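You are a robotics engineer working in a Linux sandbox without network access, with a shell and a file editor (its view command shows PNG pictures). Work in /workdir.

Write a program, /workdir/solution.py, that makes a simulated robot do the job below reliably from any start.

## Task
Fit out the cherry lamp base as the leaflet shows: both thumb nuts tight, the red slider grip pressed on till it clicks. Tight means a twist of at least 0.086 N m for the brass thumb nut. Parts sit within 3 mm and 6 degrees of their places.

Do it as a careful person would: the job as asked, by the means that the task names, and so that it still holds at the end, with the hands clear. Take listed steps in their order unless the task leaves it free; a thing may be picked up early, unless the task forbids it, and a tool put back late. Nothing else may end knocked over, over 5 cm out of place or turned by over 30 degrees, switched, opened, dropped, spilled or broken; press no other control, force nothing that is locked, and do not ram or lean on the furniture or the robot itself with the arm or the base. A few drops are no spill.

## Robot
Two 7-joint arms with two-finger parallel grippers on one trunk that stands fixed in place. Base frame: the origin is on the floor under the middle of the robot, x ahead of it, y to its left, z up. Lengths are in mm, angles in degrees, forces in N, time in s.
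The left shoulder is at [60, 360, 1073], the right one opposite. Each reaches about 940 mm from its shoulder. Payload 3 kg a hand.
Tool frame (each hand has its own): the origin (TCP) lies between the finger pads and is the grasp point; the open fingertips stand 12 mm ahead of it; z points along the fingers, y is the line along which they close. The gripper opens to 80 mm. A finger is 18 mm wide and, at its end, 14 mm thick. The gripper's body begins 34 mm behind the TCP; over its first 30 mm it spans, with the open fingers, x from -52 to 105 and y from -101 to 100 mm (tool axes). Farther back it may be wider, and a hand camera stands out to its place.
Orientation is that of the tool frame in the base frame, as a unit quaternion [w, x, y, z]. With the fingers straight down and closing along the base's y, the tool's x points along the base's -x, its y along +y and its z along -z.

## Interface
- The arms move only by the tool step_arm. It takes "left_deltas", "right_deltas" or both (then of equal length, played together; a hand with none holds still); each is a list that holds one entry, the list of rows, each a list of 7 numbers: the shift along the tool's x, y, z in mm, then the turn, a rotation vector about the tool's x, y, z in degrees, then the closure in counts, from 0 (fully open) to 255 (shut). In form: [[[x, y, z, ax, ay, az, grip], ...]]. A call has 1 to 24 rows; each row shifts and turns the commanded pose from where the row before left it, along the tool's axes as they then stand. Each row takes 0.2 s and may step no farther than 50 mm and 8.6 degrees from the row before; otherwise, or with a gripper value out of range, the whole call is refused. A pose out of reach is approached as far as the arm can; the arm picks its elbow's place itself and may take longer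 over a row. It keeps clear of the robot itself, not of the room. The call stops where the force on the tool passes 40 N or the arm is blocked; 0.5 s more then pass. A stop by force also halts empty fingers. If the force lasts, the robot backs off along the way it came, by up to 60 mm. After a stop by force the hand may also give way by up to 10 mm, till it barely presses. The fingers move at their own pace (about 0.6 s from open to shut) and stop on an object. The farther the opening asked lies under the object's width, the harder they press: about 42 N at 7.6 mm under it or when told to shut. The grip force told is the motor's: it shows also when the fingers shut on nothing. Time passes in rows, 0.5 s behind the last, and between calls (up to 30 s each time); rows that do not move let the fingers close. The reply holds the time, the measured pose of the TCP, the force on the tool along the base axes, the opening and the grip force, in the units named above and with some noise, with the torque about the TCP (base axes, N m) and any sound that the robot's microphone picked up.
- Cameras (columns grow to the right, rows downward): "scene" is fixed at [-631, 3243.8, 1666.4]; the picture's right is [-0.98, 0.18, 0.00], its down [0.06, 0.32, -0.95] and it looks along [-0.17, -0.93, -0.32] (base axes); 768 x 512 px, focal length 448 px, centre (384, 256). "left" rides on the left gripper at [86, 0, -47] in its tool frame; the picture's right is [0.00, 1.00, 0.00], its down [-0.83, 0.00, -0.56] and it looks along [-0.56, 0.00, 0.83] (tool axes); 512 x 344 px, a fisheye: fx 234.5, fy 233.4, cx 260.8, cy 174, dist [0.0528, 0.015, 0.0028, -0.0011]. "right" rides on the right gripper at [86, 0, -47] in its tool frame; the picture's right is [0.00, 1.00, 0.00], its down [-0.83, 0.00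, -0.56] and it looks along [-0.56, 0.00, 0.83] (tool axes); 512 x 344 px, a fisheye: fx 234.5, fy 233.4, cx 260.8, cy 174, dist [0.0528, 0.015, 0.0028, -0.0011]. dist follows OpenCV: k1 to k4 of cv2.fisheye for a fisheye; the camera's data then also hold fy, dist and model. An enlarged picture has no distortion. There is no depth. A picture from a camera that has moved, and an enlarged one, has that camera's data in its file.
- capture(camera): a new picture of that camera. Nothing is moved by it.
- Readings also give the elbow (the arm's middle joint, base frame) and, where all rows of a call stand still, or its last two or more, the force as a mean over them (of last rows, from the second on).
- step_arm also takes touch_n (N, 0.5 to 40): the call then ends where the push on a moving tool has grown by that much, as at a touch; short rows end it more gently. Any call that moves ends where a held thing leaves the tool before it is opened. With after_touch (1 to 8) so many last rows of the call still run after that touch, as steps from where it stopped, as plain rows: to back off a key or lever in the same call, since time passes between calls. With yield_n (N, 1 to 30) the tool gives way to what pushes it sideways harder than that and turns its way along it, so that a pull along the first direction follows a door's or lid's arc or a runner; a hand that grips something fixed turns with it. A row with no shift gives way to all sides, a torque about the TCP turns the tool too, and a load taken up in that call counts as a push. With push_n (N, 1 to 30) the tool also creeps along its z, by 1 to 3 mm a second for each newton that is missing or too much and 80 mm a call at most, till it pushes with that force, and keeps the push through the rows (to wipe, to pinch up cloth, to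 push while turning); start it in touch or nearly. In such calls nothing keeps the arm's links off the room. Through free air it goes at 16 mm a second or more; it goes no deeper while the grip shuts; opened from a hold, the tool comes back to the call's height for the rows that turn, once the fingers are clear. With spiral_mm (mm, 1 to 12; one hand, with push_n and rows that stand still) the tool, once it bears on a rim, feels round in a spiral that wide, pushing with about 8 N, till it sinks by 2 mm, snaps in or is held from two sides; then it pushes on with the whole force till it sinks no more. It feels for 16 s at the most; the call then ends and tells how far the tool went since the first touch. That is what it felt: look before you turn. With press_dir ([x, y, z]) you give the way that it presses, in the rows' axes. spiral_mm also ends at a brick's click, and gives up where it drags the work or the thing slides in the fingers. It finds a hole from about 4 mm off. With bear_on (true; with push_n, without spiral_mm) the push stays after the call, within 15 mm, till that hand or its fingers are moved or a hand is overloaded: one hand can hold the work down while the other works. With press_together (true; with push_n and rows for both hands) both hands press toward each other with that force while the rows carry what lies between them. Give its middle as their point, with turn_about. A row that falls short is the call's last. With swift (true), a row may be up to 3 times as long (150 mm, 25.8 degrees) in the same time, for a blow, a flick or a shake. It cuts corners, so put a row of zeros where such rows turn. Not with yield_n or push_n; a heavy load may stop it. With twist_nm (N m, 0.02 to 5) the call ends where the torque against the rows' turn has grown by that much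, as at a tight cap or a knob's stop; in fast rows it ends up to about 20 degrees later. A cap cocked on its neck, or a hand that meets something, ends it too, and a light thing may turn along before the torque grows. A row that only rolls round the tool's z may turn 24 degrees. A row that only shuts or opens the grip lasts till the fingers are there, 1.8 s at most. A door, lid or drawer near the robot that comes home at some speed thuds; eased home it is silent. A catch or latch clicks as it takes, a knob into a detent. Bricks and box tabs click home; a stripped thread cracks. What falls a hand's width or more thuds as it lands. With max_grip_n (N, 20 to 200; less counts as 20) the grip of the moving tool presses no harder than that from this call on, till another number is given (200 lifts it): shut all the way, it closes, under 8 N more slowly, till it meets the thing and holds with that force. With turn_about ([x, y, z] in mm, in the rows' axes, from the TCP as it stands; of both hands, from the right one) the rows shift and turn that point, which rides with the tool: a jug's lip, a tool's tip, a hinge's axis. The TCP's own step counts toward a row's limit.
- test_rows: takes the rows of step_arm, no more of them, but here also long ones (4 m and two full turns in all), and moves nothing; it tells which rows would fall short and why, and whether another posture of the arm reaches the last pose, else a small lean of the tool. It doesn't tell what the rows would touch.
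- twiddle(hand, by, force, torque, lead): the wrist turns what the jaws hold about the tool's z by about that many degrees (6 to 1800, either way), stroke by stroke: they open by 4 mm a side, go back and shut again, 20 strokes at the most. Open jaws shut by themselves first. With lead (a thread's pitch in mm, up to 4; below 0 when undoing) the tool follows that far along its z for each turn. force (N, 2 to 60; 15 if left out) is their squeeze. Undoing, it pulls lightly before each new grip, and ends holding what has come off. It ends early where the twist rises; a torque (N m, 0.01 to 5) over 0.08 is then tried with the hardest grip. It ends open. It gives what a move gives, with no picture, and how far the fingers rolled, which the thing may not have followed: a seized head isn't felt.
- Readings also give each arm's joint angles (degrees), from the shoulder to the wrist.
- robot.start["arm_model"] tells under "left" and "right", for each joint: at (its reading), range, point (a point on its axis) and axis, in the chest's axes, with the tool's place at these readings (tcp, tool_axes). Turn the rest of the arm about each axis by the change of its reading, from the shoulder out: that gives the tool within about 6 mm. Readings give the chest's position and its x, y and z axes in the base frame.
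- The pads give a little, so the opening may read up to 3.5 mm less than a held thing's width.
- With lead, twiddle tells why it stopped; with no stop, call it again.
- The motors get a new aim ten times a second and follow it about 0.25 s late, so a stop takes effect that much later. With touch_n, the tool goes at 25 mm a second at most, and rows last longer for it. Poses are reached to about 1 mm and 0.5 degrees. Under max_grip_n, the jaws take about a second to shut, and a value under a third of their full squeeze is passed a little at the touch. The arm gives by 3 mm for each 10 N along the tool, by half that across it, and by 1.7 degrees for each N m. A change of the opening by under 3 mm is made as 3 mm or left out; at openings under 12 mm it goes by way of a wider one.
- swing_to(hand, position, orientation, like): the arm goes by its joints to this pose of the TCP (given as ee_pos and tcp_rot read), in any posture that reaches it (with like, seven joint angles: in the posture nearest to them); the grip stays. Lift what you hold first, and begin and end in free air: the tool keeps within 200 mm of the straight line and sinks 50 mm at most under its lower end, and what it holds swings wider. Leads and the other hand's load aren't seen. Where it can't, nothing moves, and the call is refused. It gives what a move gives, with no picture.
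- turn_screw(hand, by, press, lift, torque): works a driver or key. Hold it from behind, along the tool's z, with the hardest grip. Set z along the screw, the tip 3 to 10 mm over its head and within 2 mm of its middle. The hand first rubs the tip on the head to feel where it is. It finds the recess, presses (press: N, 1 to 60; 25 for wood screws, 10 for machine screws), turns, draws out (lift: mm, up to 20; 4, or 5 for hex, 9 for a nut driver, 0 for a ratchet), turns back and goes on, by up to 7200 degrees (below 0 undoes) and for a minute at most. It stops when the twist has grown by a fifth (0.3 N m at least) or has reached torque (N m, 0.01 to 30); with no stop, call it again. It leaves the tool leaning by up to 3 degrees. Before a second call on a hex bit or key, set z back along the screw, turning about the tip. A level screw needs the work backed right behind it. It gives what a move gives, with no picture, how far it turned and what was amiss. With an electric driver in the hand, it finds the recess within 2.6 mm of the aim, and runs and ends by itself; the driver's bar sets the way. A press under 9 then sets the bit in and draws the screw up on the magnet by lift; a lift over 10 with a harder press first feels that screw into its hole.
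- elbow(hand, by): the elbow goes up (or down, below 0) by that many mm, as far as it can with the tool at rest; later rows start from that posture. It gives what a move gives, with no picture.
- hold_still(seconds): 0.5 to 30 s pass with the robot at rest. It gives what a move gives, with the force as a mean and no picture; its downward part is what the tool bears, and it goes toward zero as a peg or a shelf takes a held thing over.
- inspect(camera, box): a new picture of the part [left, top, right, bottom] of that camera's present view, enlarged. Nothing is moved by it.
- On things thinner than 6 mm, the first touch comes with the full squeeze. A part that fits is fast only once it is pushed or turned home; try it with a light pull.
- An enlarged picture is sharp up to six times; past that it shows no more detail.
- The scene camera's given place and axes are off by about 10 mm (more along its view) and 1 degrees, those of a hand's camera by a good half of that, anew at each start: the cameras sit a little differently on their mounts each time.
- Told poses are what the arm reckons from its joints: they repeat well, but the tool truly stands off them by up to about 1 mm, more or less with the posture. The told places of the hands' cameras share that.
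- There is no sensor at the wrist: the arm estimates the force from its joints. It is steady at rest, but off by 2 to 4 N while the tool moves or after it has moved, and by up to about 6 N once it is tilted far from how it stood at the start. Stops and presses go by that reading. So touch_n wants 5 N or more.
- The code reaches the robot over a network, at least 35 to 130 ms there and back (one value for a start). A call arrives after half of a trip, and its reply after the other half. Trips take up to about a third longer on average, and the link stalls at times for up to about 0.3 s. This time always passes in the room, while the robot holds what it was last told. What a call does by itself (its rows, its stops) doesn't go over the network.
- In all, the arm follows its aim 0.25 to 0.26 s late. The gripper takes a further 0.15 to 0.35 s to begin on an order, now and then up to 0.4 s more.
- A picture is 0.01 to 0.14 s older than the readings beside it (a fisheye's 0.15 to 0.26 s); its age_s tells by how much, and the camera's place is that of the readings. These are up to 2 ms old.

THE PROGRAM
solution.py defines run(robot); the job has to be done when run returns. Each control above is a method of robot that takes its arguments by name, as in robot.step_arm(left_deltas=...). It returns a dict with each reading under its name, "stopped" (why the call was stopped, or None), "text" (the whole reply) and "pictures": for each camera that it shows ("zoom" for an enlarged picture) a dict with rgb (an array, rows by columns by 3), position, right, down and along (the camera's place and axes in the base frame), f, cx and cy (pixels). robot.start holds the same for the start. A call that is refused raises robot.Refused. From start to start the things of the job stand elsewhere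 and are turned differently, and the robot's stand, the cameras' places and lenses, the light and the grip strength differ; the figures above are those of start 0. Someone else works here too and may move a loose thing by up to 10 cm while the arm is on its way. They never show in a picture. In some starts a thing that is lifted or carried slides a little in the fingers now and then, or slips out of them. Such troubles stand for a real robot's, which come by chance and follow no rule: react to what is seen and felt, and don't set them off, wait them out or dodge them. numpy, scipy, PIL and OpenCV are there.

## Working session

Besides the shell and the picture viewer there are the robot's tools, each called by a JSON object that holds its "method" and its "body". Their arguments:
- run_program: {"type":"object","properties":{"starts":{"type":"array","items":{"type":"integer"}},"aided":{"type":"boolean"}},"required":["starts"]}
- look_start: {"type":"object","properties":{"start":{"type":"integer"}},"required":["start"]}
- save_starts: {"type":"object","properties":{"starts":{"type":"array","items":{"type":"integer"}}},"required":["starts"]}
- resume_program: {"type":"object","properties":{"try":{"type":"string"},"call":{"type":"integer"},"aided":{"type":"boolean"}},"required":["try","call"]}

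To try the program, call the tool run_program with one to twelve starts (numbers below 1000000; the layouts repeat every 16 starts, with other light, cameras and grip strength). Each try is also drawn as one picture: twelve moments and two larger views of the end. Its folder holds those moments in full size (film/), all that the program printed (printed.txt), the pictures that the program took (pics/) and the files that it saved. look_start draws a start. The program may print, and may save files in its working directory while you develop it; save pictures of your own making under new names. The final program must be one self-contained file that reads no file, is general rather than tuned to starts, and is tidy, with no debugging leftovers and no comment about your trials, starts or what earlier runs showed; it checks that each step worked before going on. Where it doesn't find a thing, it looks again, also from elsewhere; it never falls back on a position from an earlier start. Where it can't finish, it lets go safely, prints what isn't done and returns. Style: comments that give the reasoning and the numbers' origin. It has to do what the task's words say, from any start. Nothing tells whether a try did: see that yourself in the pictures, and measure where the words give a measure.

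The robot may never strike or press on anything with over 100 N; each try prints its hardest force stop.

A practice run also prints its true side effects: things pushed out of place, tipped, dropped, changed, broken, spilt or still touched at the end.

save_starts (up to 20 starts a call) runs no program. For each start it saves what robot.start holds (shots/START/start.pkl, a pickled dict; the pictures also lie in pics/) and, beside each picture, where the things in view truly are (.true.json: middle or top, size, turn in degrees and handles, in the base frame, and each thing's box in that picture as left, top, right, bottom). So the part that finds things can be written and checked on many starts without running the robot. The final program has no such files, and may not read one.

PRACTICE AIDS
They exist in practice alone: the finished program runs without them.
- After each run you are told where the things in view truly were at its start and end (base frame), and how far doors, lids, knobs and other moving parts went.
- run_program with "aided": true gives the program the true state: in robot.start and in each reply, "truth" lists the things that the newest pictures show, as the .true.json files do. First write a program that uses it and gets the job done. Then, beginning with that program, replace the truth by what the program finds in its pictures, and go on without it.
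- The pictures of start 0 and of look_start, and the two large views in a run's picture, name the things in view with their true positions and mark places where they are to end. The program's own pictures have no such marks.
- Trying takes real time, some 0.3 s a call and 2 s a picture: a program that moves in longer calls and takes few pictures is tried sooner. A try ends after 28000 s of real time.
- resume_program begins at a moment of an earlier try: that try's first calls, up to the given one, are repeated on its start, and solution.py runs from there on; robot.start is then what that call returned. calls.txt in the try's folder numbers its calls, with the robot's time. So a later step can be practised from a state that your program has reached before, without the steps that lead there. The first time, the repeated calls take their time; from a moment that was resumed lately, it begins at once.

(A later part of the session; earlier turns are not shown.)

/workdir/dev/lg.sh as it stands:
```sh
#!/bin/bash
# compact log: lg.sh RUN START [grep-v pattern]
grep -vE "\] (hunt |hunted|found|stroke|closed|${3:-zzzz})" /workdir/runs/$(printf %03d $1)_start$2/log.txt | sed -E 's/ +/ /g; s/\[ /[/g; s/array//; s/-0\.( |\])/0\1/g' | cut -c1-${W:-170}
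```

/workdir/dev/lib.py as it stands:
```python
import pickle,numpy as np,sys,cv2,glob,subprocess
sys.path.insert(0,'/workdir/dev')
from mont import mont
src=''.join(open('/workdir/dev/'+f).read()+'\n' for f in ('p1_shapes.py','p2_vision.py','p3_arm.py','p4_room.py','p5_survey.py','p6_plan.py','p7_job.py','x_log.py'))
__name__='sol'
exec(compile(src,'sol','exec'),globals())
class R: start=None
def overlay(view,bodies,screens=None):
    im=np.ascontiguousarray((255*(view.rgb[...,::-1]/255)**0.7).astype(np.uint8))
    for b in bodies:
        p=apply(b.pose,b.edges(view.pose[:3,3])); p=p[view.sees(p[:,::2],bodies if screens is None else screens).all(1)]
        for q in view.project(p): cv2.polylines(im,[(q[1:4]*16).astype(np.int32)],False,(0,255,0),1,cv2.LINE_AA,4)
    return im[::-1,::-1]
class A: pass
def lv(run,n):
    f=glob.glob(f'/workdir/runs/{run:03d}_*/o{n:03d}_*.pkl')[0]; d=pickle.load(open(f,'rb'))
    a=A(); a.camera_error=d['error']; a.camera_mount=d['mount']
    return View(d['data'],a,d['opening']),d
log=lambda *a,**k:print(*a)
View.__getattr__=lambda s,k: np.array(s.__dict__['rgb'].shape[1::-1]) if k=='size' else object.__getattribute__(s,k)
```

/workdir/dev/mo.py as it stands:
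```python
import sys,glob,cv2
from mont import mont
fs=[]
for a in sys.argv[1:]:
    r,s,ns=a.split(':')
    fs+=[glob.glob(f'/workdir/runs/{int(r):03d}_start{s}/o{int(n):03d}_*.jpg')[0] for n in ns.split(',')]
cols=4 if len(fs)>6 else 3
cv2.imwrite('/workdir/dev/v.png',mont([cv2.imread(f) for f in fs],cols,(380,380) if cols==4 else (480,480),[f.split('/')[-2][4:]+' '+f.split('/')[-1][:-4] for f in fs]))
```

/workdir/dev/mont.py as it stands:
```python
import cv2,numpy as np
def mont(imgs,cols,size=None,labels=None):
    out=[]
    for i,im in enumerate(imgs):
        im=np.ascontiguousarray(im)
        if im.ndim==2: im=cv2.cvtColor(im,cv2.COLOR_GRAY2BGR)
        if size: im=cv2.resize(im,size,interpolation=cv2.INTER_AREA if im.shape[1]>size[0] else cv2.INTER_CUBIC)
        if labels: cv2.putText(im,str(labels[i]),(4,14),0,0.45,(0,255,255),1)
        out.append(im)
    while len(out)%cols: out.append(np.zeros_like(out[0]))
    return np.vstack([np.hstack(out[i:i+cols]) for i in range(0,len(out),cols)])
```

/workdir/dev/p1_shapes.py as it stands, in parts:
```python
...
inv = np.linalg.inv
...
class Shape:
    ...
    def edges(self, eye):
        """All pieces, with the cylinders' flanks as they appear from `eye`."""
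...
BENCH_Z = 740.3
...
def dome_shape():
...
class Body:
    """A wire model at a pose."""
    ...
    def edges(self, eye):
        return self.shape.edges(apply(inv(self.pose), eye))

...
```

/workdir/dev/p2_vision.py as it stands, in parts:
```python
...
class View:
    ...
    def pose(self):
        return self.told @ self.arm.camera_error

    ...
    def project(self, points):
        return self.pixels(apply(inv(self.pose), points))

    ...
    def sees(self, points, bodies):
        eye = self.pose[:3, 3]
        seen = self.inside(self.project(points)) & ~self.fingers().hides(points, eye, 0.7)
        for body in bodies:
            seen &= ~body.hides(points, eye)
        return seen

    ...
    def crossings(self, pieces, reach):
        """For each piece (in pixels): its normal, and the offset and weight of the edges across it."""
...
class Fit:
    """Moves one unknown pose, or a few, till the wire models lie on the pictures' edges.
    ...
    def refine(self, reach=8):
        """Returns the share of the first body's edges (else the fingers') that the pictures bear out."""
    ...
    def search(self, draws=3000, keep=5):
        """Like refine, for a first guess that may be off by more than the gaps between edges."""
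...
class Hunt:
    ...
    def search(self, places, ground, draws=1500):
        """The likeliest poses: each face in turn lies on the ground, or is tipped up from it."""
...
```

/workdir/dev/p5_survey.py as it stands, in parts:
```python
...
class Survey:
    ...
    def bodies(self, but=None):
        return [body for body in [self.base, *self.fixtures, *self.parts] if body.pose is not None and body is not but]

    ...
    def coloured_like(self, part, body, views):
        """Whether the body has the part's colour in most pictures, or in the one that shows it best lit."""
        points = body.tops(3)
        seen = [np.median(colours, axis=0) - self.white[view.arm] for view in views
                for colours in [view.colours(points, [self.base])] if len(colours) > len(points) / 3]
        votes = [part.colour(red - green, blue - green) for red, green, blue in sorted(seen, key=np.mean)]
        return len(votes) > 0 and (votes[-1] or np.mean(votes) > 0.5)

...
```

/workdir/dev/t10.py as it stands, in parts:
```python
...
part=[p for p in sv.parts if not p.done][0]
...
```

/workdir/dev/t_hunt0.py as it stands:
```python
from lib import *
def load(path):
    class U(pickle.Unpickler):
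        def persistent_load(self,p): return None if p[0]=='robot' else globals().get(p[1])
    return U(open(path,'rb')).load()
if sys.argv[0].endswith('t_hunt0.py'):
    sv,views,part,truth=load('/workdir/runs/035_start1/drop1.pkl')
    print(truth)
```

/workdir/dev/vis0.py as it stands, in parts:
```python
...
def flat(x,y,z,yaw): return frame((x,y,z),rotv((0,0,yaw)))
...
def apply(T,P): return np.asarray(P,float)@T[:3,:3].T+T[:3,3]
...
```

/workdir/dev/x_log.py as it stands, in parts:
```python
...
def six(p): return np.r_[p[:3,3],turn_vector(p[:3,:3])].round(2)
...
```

```bash
cd /workdir/dev && W=200 ./lg.sh 47 76 | sed -n '/plan slider/,$p' | sed -n '15,50p'; echo ======82;  W=200 ./lg.sh 47 82 | sed -n '/plan slider/,/checkpoint slider/p' | grep -v "load slider\|findbase"
```

```text
[1125 c599] findbase 0.52 [-0.64 0.88 -0.96 0. 0. 0.04]
[1153 c614] result slider grip 35 0.43 [591.36 32.7 746.46 -125.75 5.34 122.33] 92
[1197 c629] result slider grip 43 0.47 [578.96 34.65 746.26 122.7 -7.78 127.43] 88
[1197 c629] plan slider grip left merit -0.4 w 26.7 cost 1.118033988749895 at [12. 0. 10.] leans 26 48 yaws 175 0 clear [12. 5.] elbow [0. 0.] to (([583., 33.]), 14)
[1229 c633] sight slider grip 0.61 [-0.17 -0.38 0.15 0 0. -1.2 ] #74
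[1235 c638] down [0.5 0. 0 ] [-0.8, 1.6, -0.9] 0.9 -0.7 -0.0
[1239 c642] load slider grip 0.5 [0 -0.04 0.18 0.03 -0.08 -0.04] 25.9 w 0.0 -0.07 #75
[1245 c645] HEARD: thud
[1245 c645] STOP: swing_to stopped (left hand): the held thing left the tool; the commanded pose is now the measured 
[1245 c645] checkpoint TROUBLE the left arm was stopped on its way: stopped (left hand): the held thing left the tool; the commanded pose is now the measured one
[1274 c664] result slider grip 0
[1332 c705] findbase 0.53 [-0.03 0. -0.99 0.01 0. 0.01]
[1380 c748] findbase 0.55 [-0.56 -1.5 -1.36 0.02 0.02 0.13]
[1404 c762] result slider grip 0
[1457 c779] result slider grip 0
[1502 c793] result slider grip 0
[1552 c810] result slider grip 0
[1595 c824] findbase 0.54 [0.14 1.28 -0.32 0.01 0. -0.12]
[1595 c824] result slider grip 0
[1641 c839] findbase 0.56 [0.07 -0.61 -0.14 0.03 0.01 -0.03]
[1641 c839] result slider grip 0
[1688 c854] result slider grip 0
[1732 c869] result slider grip 0
[1732 c869] checkpoint TROUBLE the slider grip is not to be seen
[1782 c886] result slider grip 0
[1841 c927] findbase 0.53 [0.53 0.66 -0.91 0.01 0.01 -0.02]
[1889 c970] findbase 0.56 [-0.87 -1.4 -1.34 0.02 0.02 0.15]
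[1915 c984] result slider grip 0
[1966 c1001] result slider grip 0
[2010 c1015] result slider grip 0
[2061 c1032] result slider grip 0
[2103 c1046] findbase 0.52 [0.36 1.3 -0.38 0.01 0.01 0.02]
[2103 c1046] result slider grip 0
[2151 c1061] findbase 0.53 [-0.13 -0.6 -0.43 0.01 0. -0.19]
[2151 c1061] result slider grip 0
[2196 c1076] result slider grip 0
======82
[771 c383] plan slider grip right merit 13.6 w 26.7 cost 0.0 at [0. 0. 14.] leans 0 0 yaws -82 -83 clear [12. 8.] elbow [0. 0.] to seat
[777 c387] sight slider grip 0.52 [0.69 -0.3 0.01 0 0 1.55] #41
[784 c392] down [0.8 -0.5 -0.2] [0.8, -2.3, 1.7] -0.3 0.4 0.4
[786 c394] checkpoint TROUBLE the fingers closed to 0.0 mm on the slider grip, not to 26.7
[805 c410] result slider grip 56 0.58 [687.8 -561.55 746.09 -78.28 63.2 78.94] 90
[805 c410] plan slider grip right merit -0.7 w 26.7 cost 1.118033988749895 at [12. 0. 10.] leans 28 48 yaws -77 0 clear [12. 5.] elbow [0. 0.] to (([612., -468.]), 14)
[835 c411] checkpoint TROUBLE the right arm has no clear way to [686. -552. 823.]
[835 c411] plan slider grip right merit -0.4 w 26.7 cost 1.118033988749895 at [-11. 0. 17.] leans 43 35 yaws 103 0 clear [8. 3.] elbow [0. -25.] to (([612., -468.]), 12)
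[846 c415] sight slider grip 0.55 [0.3 0.45 0.02 0. 0. -0.27] #46
[852 c420] down [-0.3 0.1 0.1] [1.3, -3.8, 0.7] 0.0 0.1 -0.5
[873 c436] down [-0.1 0 2. ] [1.2, -1.3, 6.8] 0.4 -0.2 -0.1 0.0 0.5
[898 c454] result slider grip 85 0.66 [601.56 -467.49 746.34 3.59 91.26 -4.22] 91
[898 c454] plan slider grip right merit -0.5 w 26.7 cost 1.818033988749895 at [13. 0. 13.] leans 21 48 yaws 175 0 clear [12. 8.] elbow [0. 0.] to (([612., -468.]), 22)
[932 c458] sight slider grip 0.58 [0.23 -0.66 0.03 0. 0 1.68] #53
[938 c463] down [0.3 -0.1 -0.2] [1.2, 0.2, 1.3] -0.3 0.2 -0.2
[958 c479] down [0.1 0. 1. ] [-0.8, -1.1, 4.1] 0.2 0.4 -0.2 -0.1 0.2
[981 c496] result slider grip 74 0.62 [610.53 -467.48 753.12 -6.91 179.09 -2.43] 178
[981 c496] plan slider grip right merit -6.9 w 26.7 cost 2.5180339887498953 at [9. 0. -7.] leans 34 48 yaws 5 15 clear [5. 8.] elbow [0. 0.] to (([612., -468.]), 99)
[1019 c501] sight slider grip 0.46 [-0.13 -0.12 0.09 0. 0. -1.63] #60
[1025 c506] down [-0.2 -0.2 0. ] [-0.6, -0.5, 1.2] 0.2 0.1 -0.5
[1044 c522] down [-0.2 0.1 2.2] [-0.4, 0.3, 8.5] -0.1 0.4 0.0 0.5 0.9
[1068 c539] result slider grip 71 0.61 [599.96 -470.44 746.29 -120.33 -16.2 -120.53] 90
[1068 c539] plan slider grip right merit -0.4 w 26.7 cost 1.818033988749895 at [13. 0. 13.] leans 20 48 yaws -166 0 clear [12. 8.] elbow [0. 0.] to (([612., -468.]), 22)
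[1100 c543] sight slider grip 0.65 [0. -0.64 0.07 0. 0. 1.59] #67
[1106 c548] down [-0.3 -0.1 -0.2] [-0.8, -2.3, 2.0] -0.0 0.3 0.0
[1126 c565] down [0. 0.3 0.4] [0.8, -1.2, 1.5] 0.2 0.2 -0.3 0.0 0.1
[1149 c582] result slider grip 62 0.57 [611.61 -468.68 753.11 -19.2 178.3 -2.42] 178
[1149 c582] plan slider grip right merit -6.9 w 26.7 cost 2.5180339887498953 at [9. 0. -7.] leans 34 48 yaws 13 15 clear [5. 8.] elbow [0. 0.] to (([612., -468.]), 99)
[1186 c587] sight slider grip 0.44 [0.85 0.32 0.07 0. 0 -0.83] #74
[1192 c592] down [0. -0.1 0. ] [-0.1, 0.2, 1.4] -0.4 0.0 -0.6
[1211 c608] down [0.3 0.1 -0.4] [0.5, 0.1, 3.0] -0.1 0.7 0.1 0.2 0.4
[1215 c611] plan slider grip right merit -0.3 w 26.7 cost 1.818033988749895 at [13. 0. 13.] leans 20 48 yaws 15 0 clear [8. 8.] elbow [0. 0.] to (([612., -468.]), 22)
[1226 c615] sight slider grip 0.58 [0.34 0.19 0.1 0. 0 -0.84] #77
[1232 c620] down [-0.2 0.5 0.1] [0.5, -0.9, 1.8] -0.1 0.1 0.5
[1250 c636] down [0. 0.5 0.6] [0.1, -1.9, 1.8] -0.6 -0.0 0.4 0.6 -0.0
[1255 c640] checkpoint TROUBLE no grasp on the slider grip leaves room at its seat
[1278 c657] result slider grip 90 0.68 [606.01 -465.95 746.01 1.19 89.08 -1.54] 89
[1278 c657] plan slider grip right merit -0.4 w 26.7 cost 1.818033988749895 at [13. 0. 13.] leans 19 48 yaws 178 30 clear [12. 8.] elbow [0. 0.] to (([612., -468.]), 22)
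[1308 c661] sight slider grip 0.59 [-1.1 -0.75 0.06 0 0. 0.44] #84
[1315 c666] down [0.3 -0.8 0.7] [1.1, 1.8, 3.5] 0.1 -0.6 0.3
[1335 c683] down [0.4 -0.1 0 ] [-0.3, -2.4, 2.7] 0.1 0.2 0.3 -0.7 -0.0
[1358 c700] result slider grip 63 0.58 [607.55 -475. 746.24 -105.88 -36.65 -106.97] 90
[1358 c700] plan slider grip right merit 0.1 w 26.7 cost 1.118033988749895 at [-11. 0. 17.] leans 43 35 yaws 36 0 clear [12. 3.] elbow [0. -25.] to (([612., -468.]), 12)
[1394 c705] sight slider grip 0.36 [0.2 0.13 0.01 0 0. 0.43] #91
[1400 c710] down [0.6 -0.5 -0.4] [-0.7, -0.2, 0.4] -0.4 -0.1 0.4
[1419 c726] down [-0.2 0. 1.9] [0.9, -1.2, 6.6] 0.1 0.3 -0.2 0.3 0.5
[1445 c744] result slider grip 81 0.66 [604.77 -466.61 746.24 -125.18 -5.37 -127.04] 89
[1445 c744] plan slider grip right merit -0.5 w 26.7 cost 1.818033988749895 at [13. 0. 13.] leans 19 48 yaws -177 30 clear [12. 8.] elbow [0. 0.] to (([612., -468.]), 22)
[1477 c748] sight slider grip 0.53 [-0.41 -0.7 0.04 0. 0. 1.4 ] #98
[1483 c753] down [0.1 0. -0.6] [-1.2, -2.1, 1.3] 0.2 0.2 0.0
[1502 c769] down [0.2 0 1.5] [-1.0, -1.3, 8.5] -0.0 0.3 0.4 0.2 -0.0
[1526 c786] result slider grip 68 0.6 [605.73 -471.29 746.15 -107.97 -31.83 -110.87] 89
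[1526 c786] plan slider grip right merit 0.1 w 26.7 cost 1.118033988749895 at [-11. 0. 17.] leans 42 35 yaws 32 0 clear [12. 3.] elbow [0. -25.] to (([612., -468.]), 12)
[1561 c791] sight slider grip 0.47 [0.34 -0.46 0 0 0. 0.43] #105
[1567 c796] down [-0.1 0.2 -0.4] [-1.0, -0.8, 1.3] -0.0 0.2 0.3
[1586 c812] down [-1. -0.3 1.4] [-1.3, -0.7, 3.9] 0.3 -0.4 0.2 0.3 -0.1
[1613 c830] result slider grip 82 0.66 [618.33 -466.45 746.22 124.19 4.11 -124.25] 90
[1613 c830] plan slider grip right merit -0.3 w 26.7 cost 1.118033988749895 at [12. 0. 10.] leans 28 48 yaws 5 30 clear [12. 5.] elbow [0. 0.] to (([612., -468.]), 14)
[1645 c834] sight slider grip 0.58 [0.84 0.18 0.11 0. 0. -1.01] #112
[1651 c839] down [0.1 0.6 0 ] [-0.8, -2.4, 0.5] -0.5 0.4 -0.3
[1670 c855] down [0. 0.9 1.1] [-2.2, -2.4, 3.5] -0.0 0.4 -0.4 -0.1 0.4
[1693 c872] result slider grip 71 0.62 [606.1 -467.27 746.19 -26.82 85.25 25.74] 88
[1693 c872] plan slider grip right merit 0.1 w 26.7 cost 1.118033988749895 at [-11. 0. 17.] leans 41 35 yaws 33 0 clear [12. 3.] elbow [0. -25.] to (([612., -468.]), 12)
[1729 c877] sight slider grip 0.52 [0.86 0.02 0.02 0. 0 -0.88] #119
[1735 c882] down [-0.1 0.1 0.2] [-0.3, -3.0, 1.5] -0.4 0.3 -0.3
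[1754 c898] down [0 0.2 2.2] [-1.3, -1.5, 7.3] -0.3 0.3 0.3 0.3 0.7
[1759 c902] checkpoint TROUBLE no grasp on the slider grip leaves room at its seat
[1784 c920] result slider grip 89 0.68 [603.87 -467.59 746.2 -0.99 89.42 -0.79] 89
[1784 c920] plan slider grip right merit -0.5 w 26.7 cost 1.818033988749895 at [13. 0. 13.] leans 19 48 yaws 180 30 clear [12. 8.] elbow [0. 0.] to (([612., -468.]), 22)
[1815 c924] sight slider grip 0.67 [-1.02 -0.64 0.06 0. 0 1.59] #126
[1821 c929] down [-0.2 0.1 0.3] [-0.6, -1.6, 0.8] 0.3 -0.2 0.1
[1842 c946] down [0.1 0.3 0.2] [0.2, -3.5, 2.9] 0.1 -0.7 -0.1 0.3 0.0
[1865 c962] result slider grip 65 0.58 [605.11 -472.5 746.19 -108.48 -31.92 -110.9 ] 89
[1865 c962] plan slider grip right merit 0.1 w 26.7 cost 1.118033988749895 at [-11. 0. 17.] leans 42 35 yaws 31 -30 clear [12. 3.] elbow [0. -50.] to (([612., -468.]), 12)
[1900 c967] sight slider grip 0.5 [0.45 0.11 0.02 0. 0. -2.05] #133
[1906 c972] down [-0.4 0.1 -0.2] [-0.4, -1.6, 2.8] -0.0 0.5 0.4
[1935 c993] down [-0.1 0.1 1.2] [-0.3, -2.7, 2.5] 0.1 -0.0 0.1 -0.0 -0.1
[1961 c1011] result slider grip 74 0.63 [606.59 -465.14 746.01 21.44 86.43 -21.66] 88
[1961 c1011] plan slider grip right merit 1.7 w 26.7 cost 0.0 at [8. 0. 6.] leans 2 0 yaws 152 -30 clear [12. 12.] elbow [0. 0.] to (([612., -468.]), 90)
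[1994 c1015] sight slider grip 0.69 [-0.29 0.63 0.04 0 0. -0.81] #140
[2000 c1020] down [-0.1 -0.2 -0.2] [-0.6, -0.7, 2.8] 0.4 -0.1 0.4
[2021 c1037] down [0. -0.1 1.1] [0.0, -1.5, 4.3] 0.1 0.4 -0.2 -0.5 0.3
[2026 c1041] plan slider grip right merit -0.3 w 26.7 cost 1.818033988749895 at [13. 0. 13.] leans 20 48 yaws -30 30 clear [12. 8.] elbow [0. 0.] to (([612., -468.]), 22)
[2036 c1045] sight slider grip 0.56 [1.37 -0.23 0. 0. 0. 0.99] #143
[2042 c1050] down [0 0 0.3] [-2.9, -0.4, 2.3] 0.3 -0.1 -0.1
[2061 c1067] down [-0.5 0.1 -0.3] [-1.4, -1.1, 0.8] -0.0 0.4 -0.0 0.3 -0.6
[2084 c1083] result slider grip 69 0.6 [604.24 -469.11 746.19 -112.99 -24. -117.21] 88
[2084 c1083] plan slider grip right merit -0.4 w 26.7 cost 1.118033988749895 at [12. 0. 10.] leans 26 48 yaws -158 30 clear [12. 5.] elbow [0. 0.] to (([612., -468.]), 14)
[2114 c1087] sight slider grip 0.6 [0.26 -0.51 0.1 0. 0 1.81] #150
[2121 c1092] down [-0.1 0.4 0.2] [0.5, -2.7, 2.2] 0.1 0.1 -0.5
[2141 c1109] down [-0.1 0.1 0.1] [-0.4, -1.3, 2.4] 0.5 -0.4 0.2 0.4 -0.3
[2165 c1126] result slider grip 67 0.67 [612.02 -469.08 740.3 0. 0. 29.9 ] 0
[2165 c1126] plan slider grip right merit 13.7 w 26.7 cost 0.0 at [0. 0. 14.] leans 0 0 yaws 30 -83 clear [12. 8.] elbow [0. 0.] to seat
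[2195 c1131] sight slider grip 0.61 [-0.13 0.18 0.07 0. 0 0.17] #157
[2201 c1136] down [-0.1 -0.1 -0.3] [1.5, 0.4, 2.7] -0.5 0.1 0.6
[2212 c1146] base 0.6 [-0.06 0.09 -0.01 0 0 0.05] #160
[2212 c1147] stem 0.86 [-0.61 0.16 -0.03 0 0 0 ] #161
[2221 c1155] down [0.1 0 0.7] [-0.2, -1.6, 2.2] 0.5 -0.5 -0.1 0.5 1.0 0.2
[2228 c1162] HEARD: snap
[2228 c1162] press 16 True [-11.4, -5.6, 25.6] [-0.1 -0.3 -1.4]
[2235 c1168] base 0.61 [0.26 -0.1 0 0 0 0 ] #162
[2235 c1169] check slider grip 0.68 [-0.53 0.03 0.04 0.04 0.34 -0.01] True #163
[2235 c1169] checkpoint slider grip
```

```bash
cd /workdir/dev && python mo.py 47:63:67,68,69,70,71,6 47:76:52,54,59,61,62,63
```

```text
(no output)
```

View /workdir/dev/v.png

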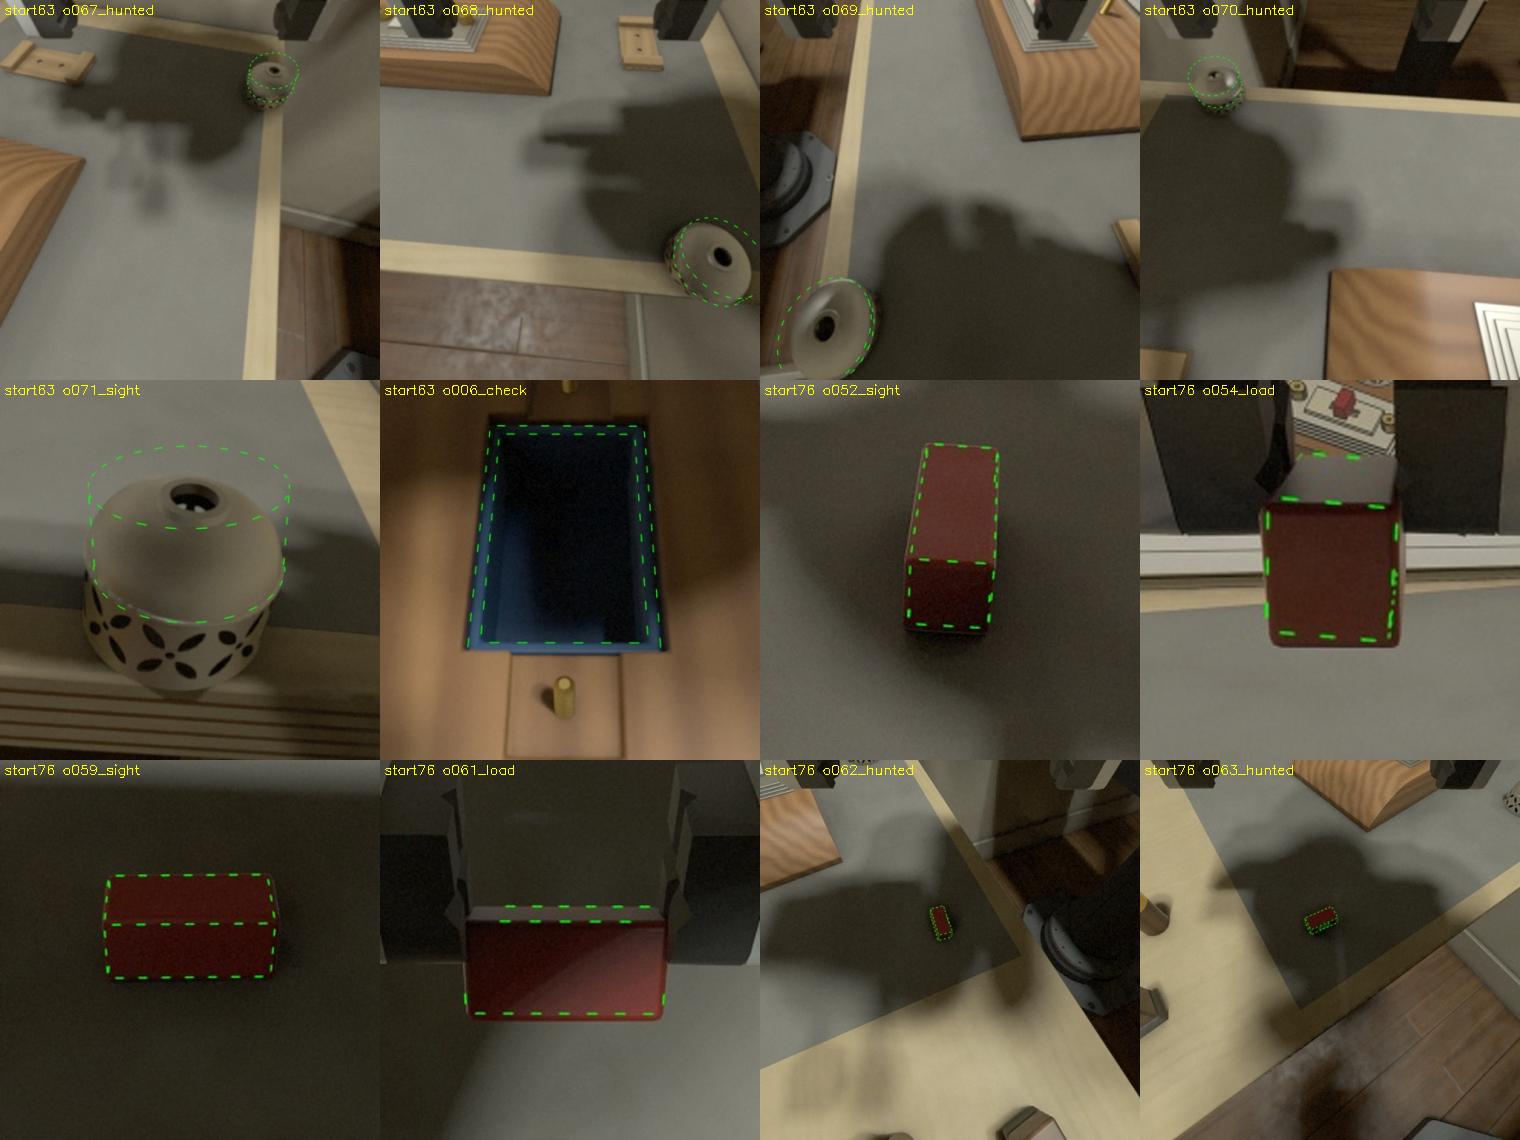

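```bash
cd /workdir/dev && W=130 ./lg.sh 47 78 | sed -n '/plan dimmer insert/,/checkpoint switch/p' | grep -v "hunt" | cut -c1-120; echo =====84; W=170 ./lg.sh 47 84 | grep -E "plan|result|TROUBLE|HEARD" | cut -c1-160
```

```text
[206 c182] plan dimmer insert right merit 10.9 w 34.4 cost 0.0 at [0. 0. 14.] leans 0 0 yaws -83 -85 clear [12. 3.] elbo
[213 c186] sight dimmer insert 0.77 [-0.02 -0.12 0.04 0. 0. -0.01] #13
[219 c191] down [-0.1 0. 0.2] [0.2, -0.5, 1.0] 0.1 0.7 -0.1
[222 c195] load dimmer insert 0.76 [0.2 -0.03 0.32 0.02 0. -0.01] 34.0 w -0.01 0.35 #14
[230 c200] load dimmer insert 0.72 [0.13 0. -0.02 -0.03 0.09 0.01] 34.0 #15
[230 c201] base 0.67 [-0.05 -0.17 -0.01 0 0 -0.07] #16
[242 c213] down [0.6 0 0.2] [0.7, -1.3, 3.4] -0.4 0.4 0.6 0.2 -0.3 -0.6 0.0 -0.1 0.0 -0.1
[248 c219] base 0.63 [0.19 0.19 0. 0 0 0.06] #17
[248 c220] check dimmer insert 0.82 [0.38 0.04 0.91 0.04 0.49 -0.07] True #18
[248 c220] checkpoint dimmer insert
[248 c220] plan switch plate right merit 12.7 w 61.5 cost 0.0 at [0. 0. 15.] leans 0 0 yaws 6 -85 clear [12. 5.] elbow [
[256 c224] sight switch plate 0.67 [0.2 -0.24 -0.05 0 -0.01 0.07] #19
[263 c229] down [0 0.1 0.6] [-0.9, -0.8, 1.2] -0.1 -0.4 -0.1
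[266 c233] load switch plate 0.64 [-0.1 0.09 0.21 -0.06 -0.01 -0.02] 61.8 w 0.0 -0.11 #20
[274 c238] load switch plate 0.53 [0.11 -0.01 -0.17 0.05 0.07 -0.02] 61.8 #21
[274 c239] base 0.54 [-0.28 -0.16 -0.01 0 0 -0.04] #22
[284 c248] down [-0.1 0.6 8.1] [2.4, -0.9, 4.4] -0.3 0.0 0.0 0.1 -0.5 -0.2 1.0 2.1
[286 c251] load switch plate 0.59 [-0.06 0.03 0.27 -0.09 -1.65 0.04] 61.8 #23
[294 c259] down [0.1 0.4 8.2] [0.3, -0.3, 3.4] -0.3 -0.5 0.0 -0.3 0.0 0.6 1.2 2.2
[296 c262] load switch plate 0.6 [-0.03 0 0.09 -0.08 -0.69 -0.03] 61.8 #24
[302 c269] down [0.6 -0.4 9.3] [0.3, -1.5, 2.7] -0.2 -0.3 -0.1 -0.2 0.1 0.4 1.8
[305 c272] load switch plate 0.59 [-0.02 0.03 0.04 -0.05 0.17 -0.01] 61.8 #25
[311 c279] down [-0.2 0.2 9.6] [-0.9, -1.8, 3.9] -0.2 -0.2 0.3 -0.5 0.2 0.7 2.1
[313 c282] load switch plate 0.6 [0. 0.01 -0.01 -0.02 0.01 0. ] 61.8 #26
[320 c290] down [0.2 0.1 8.2] [-0.3, -2.3, 4.0] -0.2 -0.4 -0.2 -0.2 0.1 0.4 1.4 2.2
[322 c293] load switch plate 0.6 [-0.02 0. 0.03 -0.04 -0.65 0.01] 61.8 #27
[330 c301] down [-0.1 -0.7 7.8] [-0.4, -1.0, 2.2] 0.2 -0.2 -0.1 -0.1 0.1 0.3 1.1 1.8
[332 c304] load switch plate 0.61 [0.04 -0.05 0.47 -0.19 0.41 0.01] 61.8 #28
[337 c310] down [0. -0.4 10.8] [0.7, -2.4, 4.3] 0.3 -0.5 -0.3 -0.2 0.6 1.8
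[340 c313] load switch plate 0.59 [-0.01 0.03 0.03 -0.1 -0.28 -0.01] 61.8 #29
[346 c321] down [0.4 0. 8.5] [2.3, -1.9, 4.0] -0.2 -0.0 -0.3 -0.3 0.5 0.8 1.2 2.5
[349 c324] load switch plate 0.59 [0.01 0.02 -0.01 -0.08 -0.05 -0.01] 61.8 #30
[355 c331] down [0.1 -0.6 9. ] [0.0, -0.9, 2.8] -0.5 -0.4 -0.4 0.1 0.5 0.3 1.5
[358 c334] load switch plate 0.59 [0. 0.02 0.03 -0.06 0.11 -0.02] 61.8 #31
[364 c342] down [0.2 0.3 7.8] [1.6, 0.1, 4.2] 0.1 -0.7 0.3 0.1 0.6 -0.1 1.1 1.8
[367 c345] load switch plate 0.6 [-0.03 -0.02 0.02 -0.05 -0.14 -0.02] 61.8 #32
[372 c351] down [0 0.2 11.6] [-1.2, -1.1, 5.4] -0.6 -0.7 0.7 -0.3 1.1 2.6
[375 c354] load switch plate 0.58 [0.03 0.03 0.01 0 -0.11 -0.02] 61.8 #33
[380 c360] down [0.3 -0.8 11.7] [0.9, -1.5, 4.6] -0.8 -0.0 -0.3 -0.2 1.2 2.7
[382 c363] load switch plate 0.62 [-0.02 0 0.09 0. -0.01 -0.01] 61.8 #34
[388 c369] down [0.8 0.2 10.8] [2.2, 0.0, 2.8] -0.4 -0.1 0.0 0.0 1.1 1.8
[390 c372] load switch plate 0.6 [0 0.01 0.04 0.02 -0.65 0 ] 61.8 #35
[390 c372] checkpoint TROUBLE the switch plate does not go into its place
[404 c382] down [0 0. 0.2] [0.4, -0.3, -0.1] -0.5 -0.2 0.0 0.1 -0.1
[408 c385] plan switch plate right merit 12.6 w 61.5 cost 0.0 at [0. 0. 15.] leans 0 0 yaws 0 95 clear [12. 5.] elbow [0
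[412 c389] sight switch plate 0.61 [-0.22 -0.07 0.04 0 0 -0.07] #36
[418 c394] down [0. 0. 0.3] [0.2, -0.6, 0.4] -0.6 -0.0 0.1
[422 c397] load switch plate 0.62 [0.1 0.11 0.02 0 0.09 -0.03] 61.8 w -0.0 0.18 #37
[429 c402] load switch plate 0.51 [0.12 -0.04 -0.08 -0.03 -0.04 0.02] 61.8 #38
[429 c403] base 0.67 [-0.13 0 0. 0. 0. 0.01] #39
[439 c412] down [0.2 0.8 7.6] [-1.1, -1.0, 2.9] -0.4 -0.5 -0.3 -0.1 -0.1 0.2 1.2 1.6
[441 c415] load switch plate 0.53 [-0.46 0.15 0.38 0.13 -0.34 0.03] 61.8 #40
[451 c427] down [-0.4 -0.1 -0.3] [1.1, 0.7, 0.7] -0.7 -0.7 0.3 0.1 -0.3 -0.1 -0.1 -0.6 -0.5 -0.5 -0.4
[457 c432] base 0.67 [-0.15 -0.04 0. 0. 0 -0.01] #41
[457 c433] check switch plate 0.63 [-0.27 0.66 0.35 0.1 0.1 -0.28] True #42
[457 c433] checkpoint switch plate
=====84
[54 c53] plan pocket liner left merit 8.5 w 42.6 cost 0.0 at [0. 0. 30.] leans 0 0 yaws -15 15 clear [12. 12.] elbow [0. 0.] to (([632., 62.]), 0)
[92 c70] checkpoint TROUBLE the left hand was stopped on its way up: stopped in row 4 (left hand): the held thing left the tool; the commanded pose is now the m
[119 c89] result pocket liner 71 0.45 [825.1 136.89 740.3 0. 0. -14.92] 0
[215 c145] result pocket liner 77 0.47 [825.24 136.94 740.3 0. 0. -14.98] 0
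[215 c145] plan pocket liner left merit 8.5 w 67.0 cost 0.0 at [0. 0. 30.] leans 0 0 yaws 75 105 clear [12. 12.] elbow [0. 50.] to (([632., 62.]), 0)
[269 c163] checkpoint TROUBLE the left arm has no clear way to [632. 62. 836.]
[274 c166] HEARD: thud
[274 c166] checkpoint TROUBLE the left arm was stopped on its way: stopped (left hand): the held thing left the tool; the commanded pose is now the measured one
[300 c183] result pocket liner 81 0.45 [821.33 116.68 740.3 0. 0. -62.54] 0
[397 c239] result pocket liner 70 0.43 [821.3 116.37 740.3 0. 0. 117.47] 0
[446 c254] result pocket liner 78 0.45 [821.5 116.54 740.3 0. 0. 117.46] 0
[495 c268] result pocket liner 0
[548 c285] result pocket liner 0
[591 c299] result pocket liner 0
[631 c314] result pocket liner 0
[672 c329] result pocket liner 0
[717 c344] result pocket liner 0
[766 c359] result pocket liner 0
[766 c359] plan pocket liner left merit 8.5 w 67.0 cost 0.0 at [0. 0. 30.] leans 0 0 yaws 27 105 clear [12. 12.] elbow [0. 50.] to (([632., 62.]), 0)
[867 c409] result pocket liner 68 0.42 [632.04 61.17 740.3 0 0 -164.86] 0
[963 c465] result pocket liner 63 0.41 [632.05 61.28 740.3 0 0 -164.94] 0
[1012 c480] result pocket liner 60 0.41 [632.2 60.98 740.3 0. 0. 15.26] 0
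[1059 c494] result pocket liner 161 0.66 [632.25 60.7 740.3 0. 0. 15.03] 0
[1059 c494] plan pocket liner right merit 11.0 w 42.6 cost 0.0 at [0. 0. 30.] leans 0 0 yaws 15 77 clear [12. 3.] elbow [0. 0.] to seat
[1129 c536] plan dimmer module right merit 11.0 w 24.1 cost 0.0 at [0. 0. 36.] leans 0 0 yaws -6 77 clear [12. 3.] elbow [0. 0.] to seat
[1173 c580] plan dimmer insert right merit 8.4 w 34.4 cost 0.0 at [-2. 0. 16.] leans 17 17 yaws 64 77 clear [5. 5.] elbow [0. 0.] to seat
[1219 c628] plan switch plate right merit 12.8 w 61.5 cost 0.0 at [0. 0. 15.] leans 0 0 yaws 0 77 clear [12. 5.] elbow [0. 0.] to seat
[1259 c666] plan thumb nut right merit 14.4 w 15.8 cost 0.0 at [0. 0. 13.] leans 0 0 yaws 0 62 clear [12. 12.] elbow [0. 0.] to seat
[1491 c727] plan thumb nut right merit 8.8 w 15.8 cost 0.0 at [-1. 0. 14.] leans 8 8 yaws 15 0 clear [8. 12.] elbow [0. 0.] to (([582., -398.]), 0)
[1532 c755] plan thumb nut right merit 14.4 w 15.8 cost 0.0 at [0. 0. 13.] leans 0 0 yaws 0 62 clear [12. 12.] elbow [0. 0.] to seat
[1763 c816] plan slider grip right merit 13.7 w 26.7 cost 0.0 at [0. 0. 14.] leans 0 0 yaws 75 77 clear [12. 8.] elbow [0. 0.] to seat
[1800 c851] HEARD: snap
[1806 c858] plan pierced dome right merit 14.1 w 47.2 cost 0.0 at [0. 0. 20.] leans 0 0 yaws 0 2 clear [12. 8.] elbow [0. 0.] to seat
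```

```bash
cd /workdir/dev && cat t10.py; ls ../runs/047_start63/hunt*.pkl | wc -l; du -sh ../runs/047*; cat > t19.py <<'EOF'
from t_hunt0 import *
ims=[]
for n in map(int,sys.argv[1:]):
    sv,views,place=load(f'/workdir/runs/047_start63/hunt{n}.pkl'); part=sv.parts[-1]
    b=Body(part.shape,flat(535,-430,BENCH_Z)); known=sv.bodies(part)
    f=Fit(views,[(b,(3,3,3,8,8,8))],known); s=f.refine(8)
    print(n,place.round(),len(views),round(s,2),round(f.evidence[0]),six(b.pose),sv.coloured_like(part,b,views))
    ims+=[overlay(v,[b]) for v in views]
cv2.imwrite('v.png',mont(ims[:12],4,(380,380),[str(i) for i in range(len(ims[:12]))]))
EOF
python t19.py 1 2 3
```

```text
from t_hunt0 import *
sv,views,place=load(sys.argv[1])
for old,new in zip(sv.parts,kit()):
    keep={k:getattr(old,k) for k in ('pose','done','misses','left_at')}; old.__dict__.update(new.__dict__); old.__dict__.update(keep)
sv.base.shape=base_shape(); sv.look_round=lambda p:views
part=[p for p in sv.parts if not p.done][0]
sv.hunt.__func__.__globals__['log']=lambda *a,**k:print(*a) if a[0]!='hunted' else None
print(sv.hunt(part,place)[0])
282
14G	../runs/047_start63
413M	../runs/047_start66
287M	../runs/047_start75
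3.6G	../runs/047_start76
363M	../runs/047_start77
346M	../runs/047_start78
288M	../runs/047_start79
342M	../runs/047_start80
294M	../runs/047_start81
1.2G	../runs/047_start82
364M	../runs/047_start83
1.2G	../runs/047_start84
1 [ 746. -162.  756.] 4 0.0 0 [ 535.  -430.   740.3    0.     0.     0. ] False
2 [ 807. -237.  740.] 4 0.22 0 [ 535.06 -430.08  740.28    0.39    0.09    0.  ] False
3 [ 607. -320.  806.] 4 0.31 19 [ 534.01 -432.41  740.6    -3.32    1.33   -0.03] True
```

View /workdir/dev/v.png

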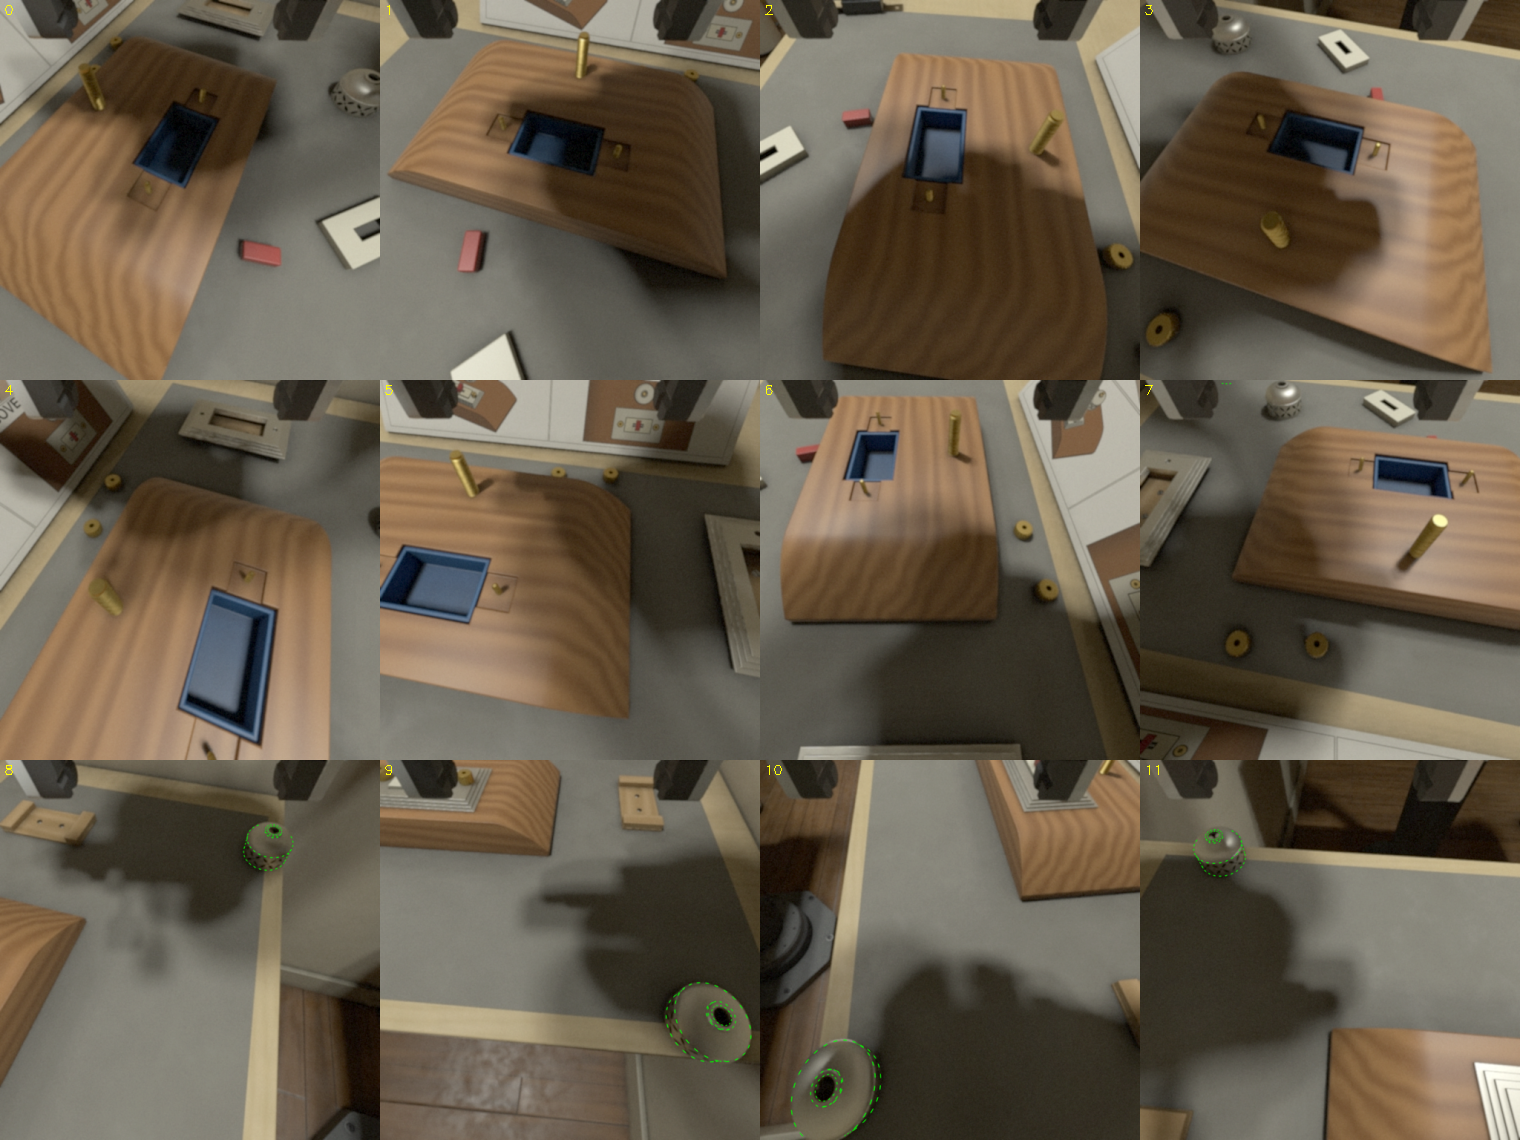

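```bash
cd /workdir/dev && for n in $(seq 16 282); do rm -f ../runs/047_start63/hunt$n.pkl; done; for n in $(seq 12 100); do rm -f ../runs/047_start76/hunt$n.pkl; done; cat > t19.py <<'EOF'
from t_hunt0 import *
def closeup(v,b,known=(),size=380):
    p=apply(b.pose,b.edges(v.pose[:3,3])); p=p[v.sees(p[:,::2],[b,*known]).all(1)]
    if len(p)<3: return np.zeros((size,size,3),np.uint8)
    px=v.project(p); lo,hi=px.reshape(-1,2).min(0),px.reshape(-1,2).max(0); c=(lo+hi)/2; r=(hi-lo).max()*0.6; k=size/2/r
    M=np.array([[k,0,size/2-k*c[0]],[0,k,size/2-k*c[1]]])
    im=cv2.warpAffine(np.ascontiguousarray((255*(v.rgb[...,::-1]/255)**0.6).astype(np.uint8)),M,(size,size),flags=cv2.INTER_CUBIC)
    n,o,w=v.crossings(px,3); s=(w*np.exp(-.5*o**2)).max(1)
    for q,x in zip(px*k+M[:,2],s): cv2.polylines(im,[(q[1:4]*16).astype(np.int32)],False,(0,int(255*min(1,2*x)),int(255*min(1,2-2*x))),1,cv2.LINE_AA,4)
    return im[::-1,::-1].copy()
if sys.argv[0].endswith('t19.py'):
  ims=[]
  for n in map(int,sys.argv[1:]):
    sv,views,place=load(f'/workdir/runs/047_start63/hunt{n}.pkl'); part=sv.parts[-1]
    b=Body(dome_shape(),flat(534.5,-431,BENCH_Z)); known=sv.bodies(part)
    f=Fit(views,[(b,(3,3,3,8,8,8))],known); s=f.refine(8)
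    print(n,place.round(),len(views),round(s,2),round(f.evidence[0]),six(b.pose),sv.coloured_like(part,b,views))
    for v in views:
        c=Body(b.shape,b.pose); s=Fit([v],[(c,(1,1,1,.5,.5,.5))],known).search(); print('   ',round(s,2),six(inv(b.pose)@c.pose))
        ims.append(closeup(v,c,known))
  cv2.imwrite('v.png',mont(ims[:12],4,(380,380),[str(i) for i in range(len(ims[:12]))]))
EOF
python t19.py 3 4
```

```text
3 [ 607. -320.  806.] 4 0.31 17 [ 534.3  -432.03  740.74   -1.28   -0.12   -0.01] True
    0.28 [-0.24 -0.26  0.48  0.04 -0.02 -0.  ]
    0.38 [ 0.02  0.05  0.16 -0.04 -0.02 -0.  ]
    0.35 [-0.02 -0.04  0.08  0.01 -0.05 -0.  ]
    0.28 [ 0.18  0.61 -0.47 -0.05  0.08 -0.  ]
4 [ 535. -431.  740.] 4 0.34 28 [ 534.07 -430.93  740.94    1.16    0.96   -0.  ] True
    0.35 [-0.05  0.25 -0.15 -0.09  0.01 -0.  ]
    0.34 [ 0.18 -0.08  0.23 -0.02 -0.08  0.  ]
    0.39 [-0.21 -0.01  0.12  0.08 -0.04  0.  ]
    0.31 [ 0.3   0.03 -0.09  0.01  0.06 -0.  ]
```

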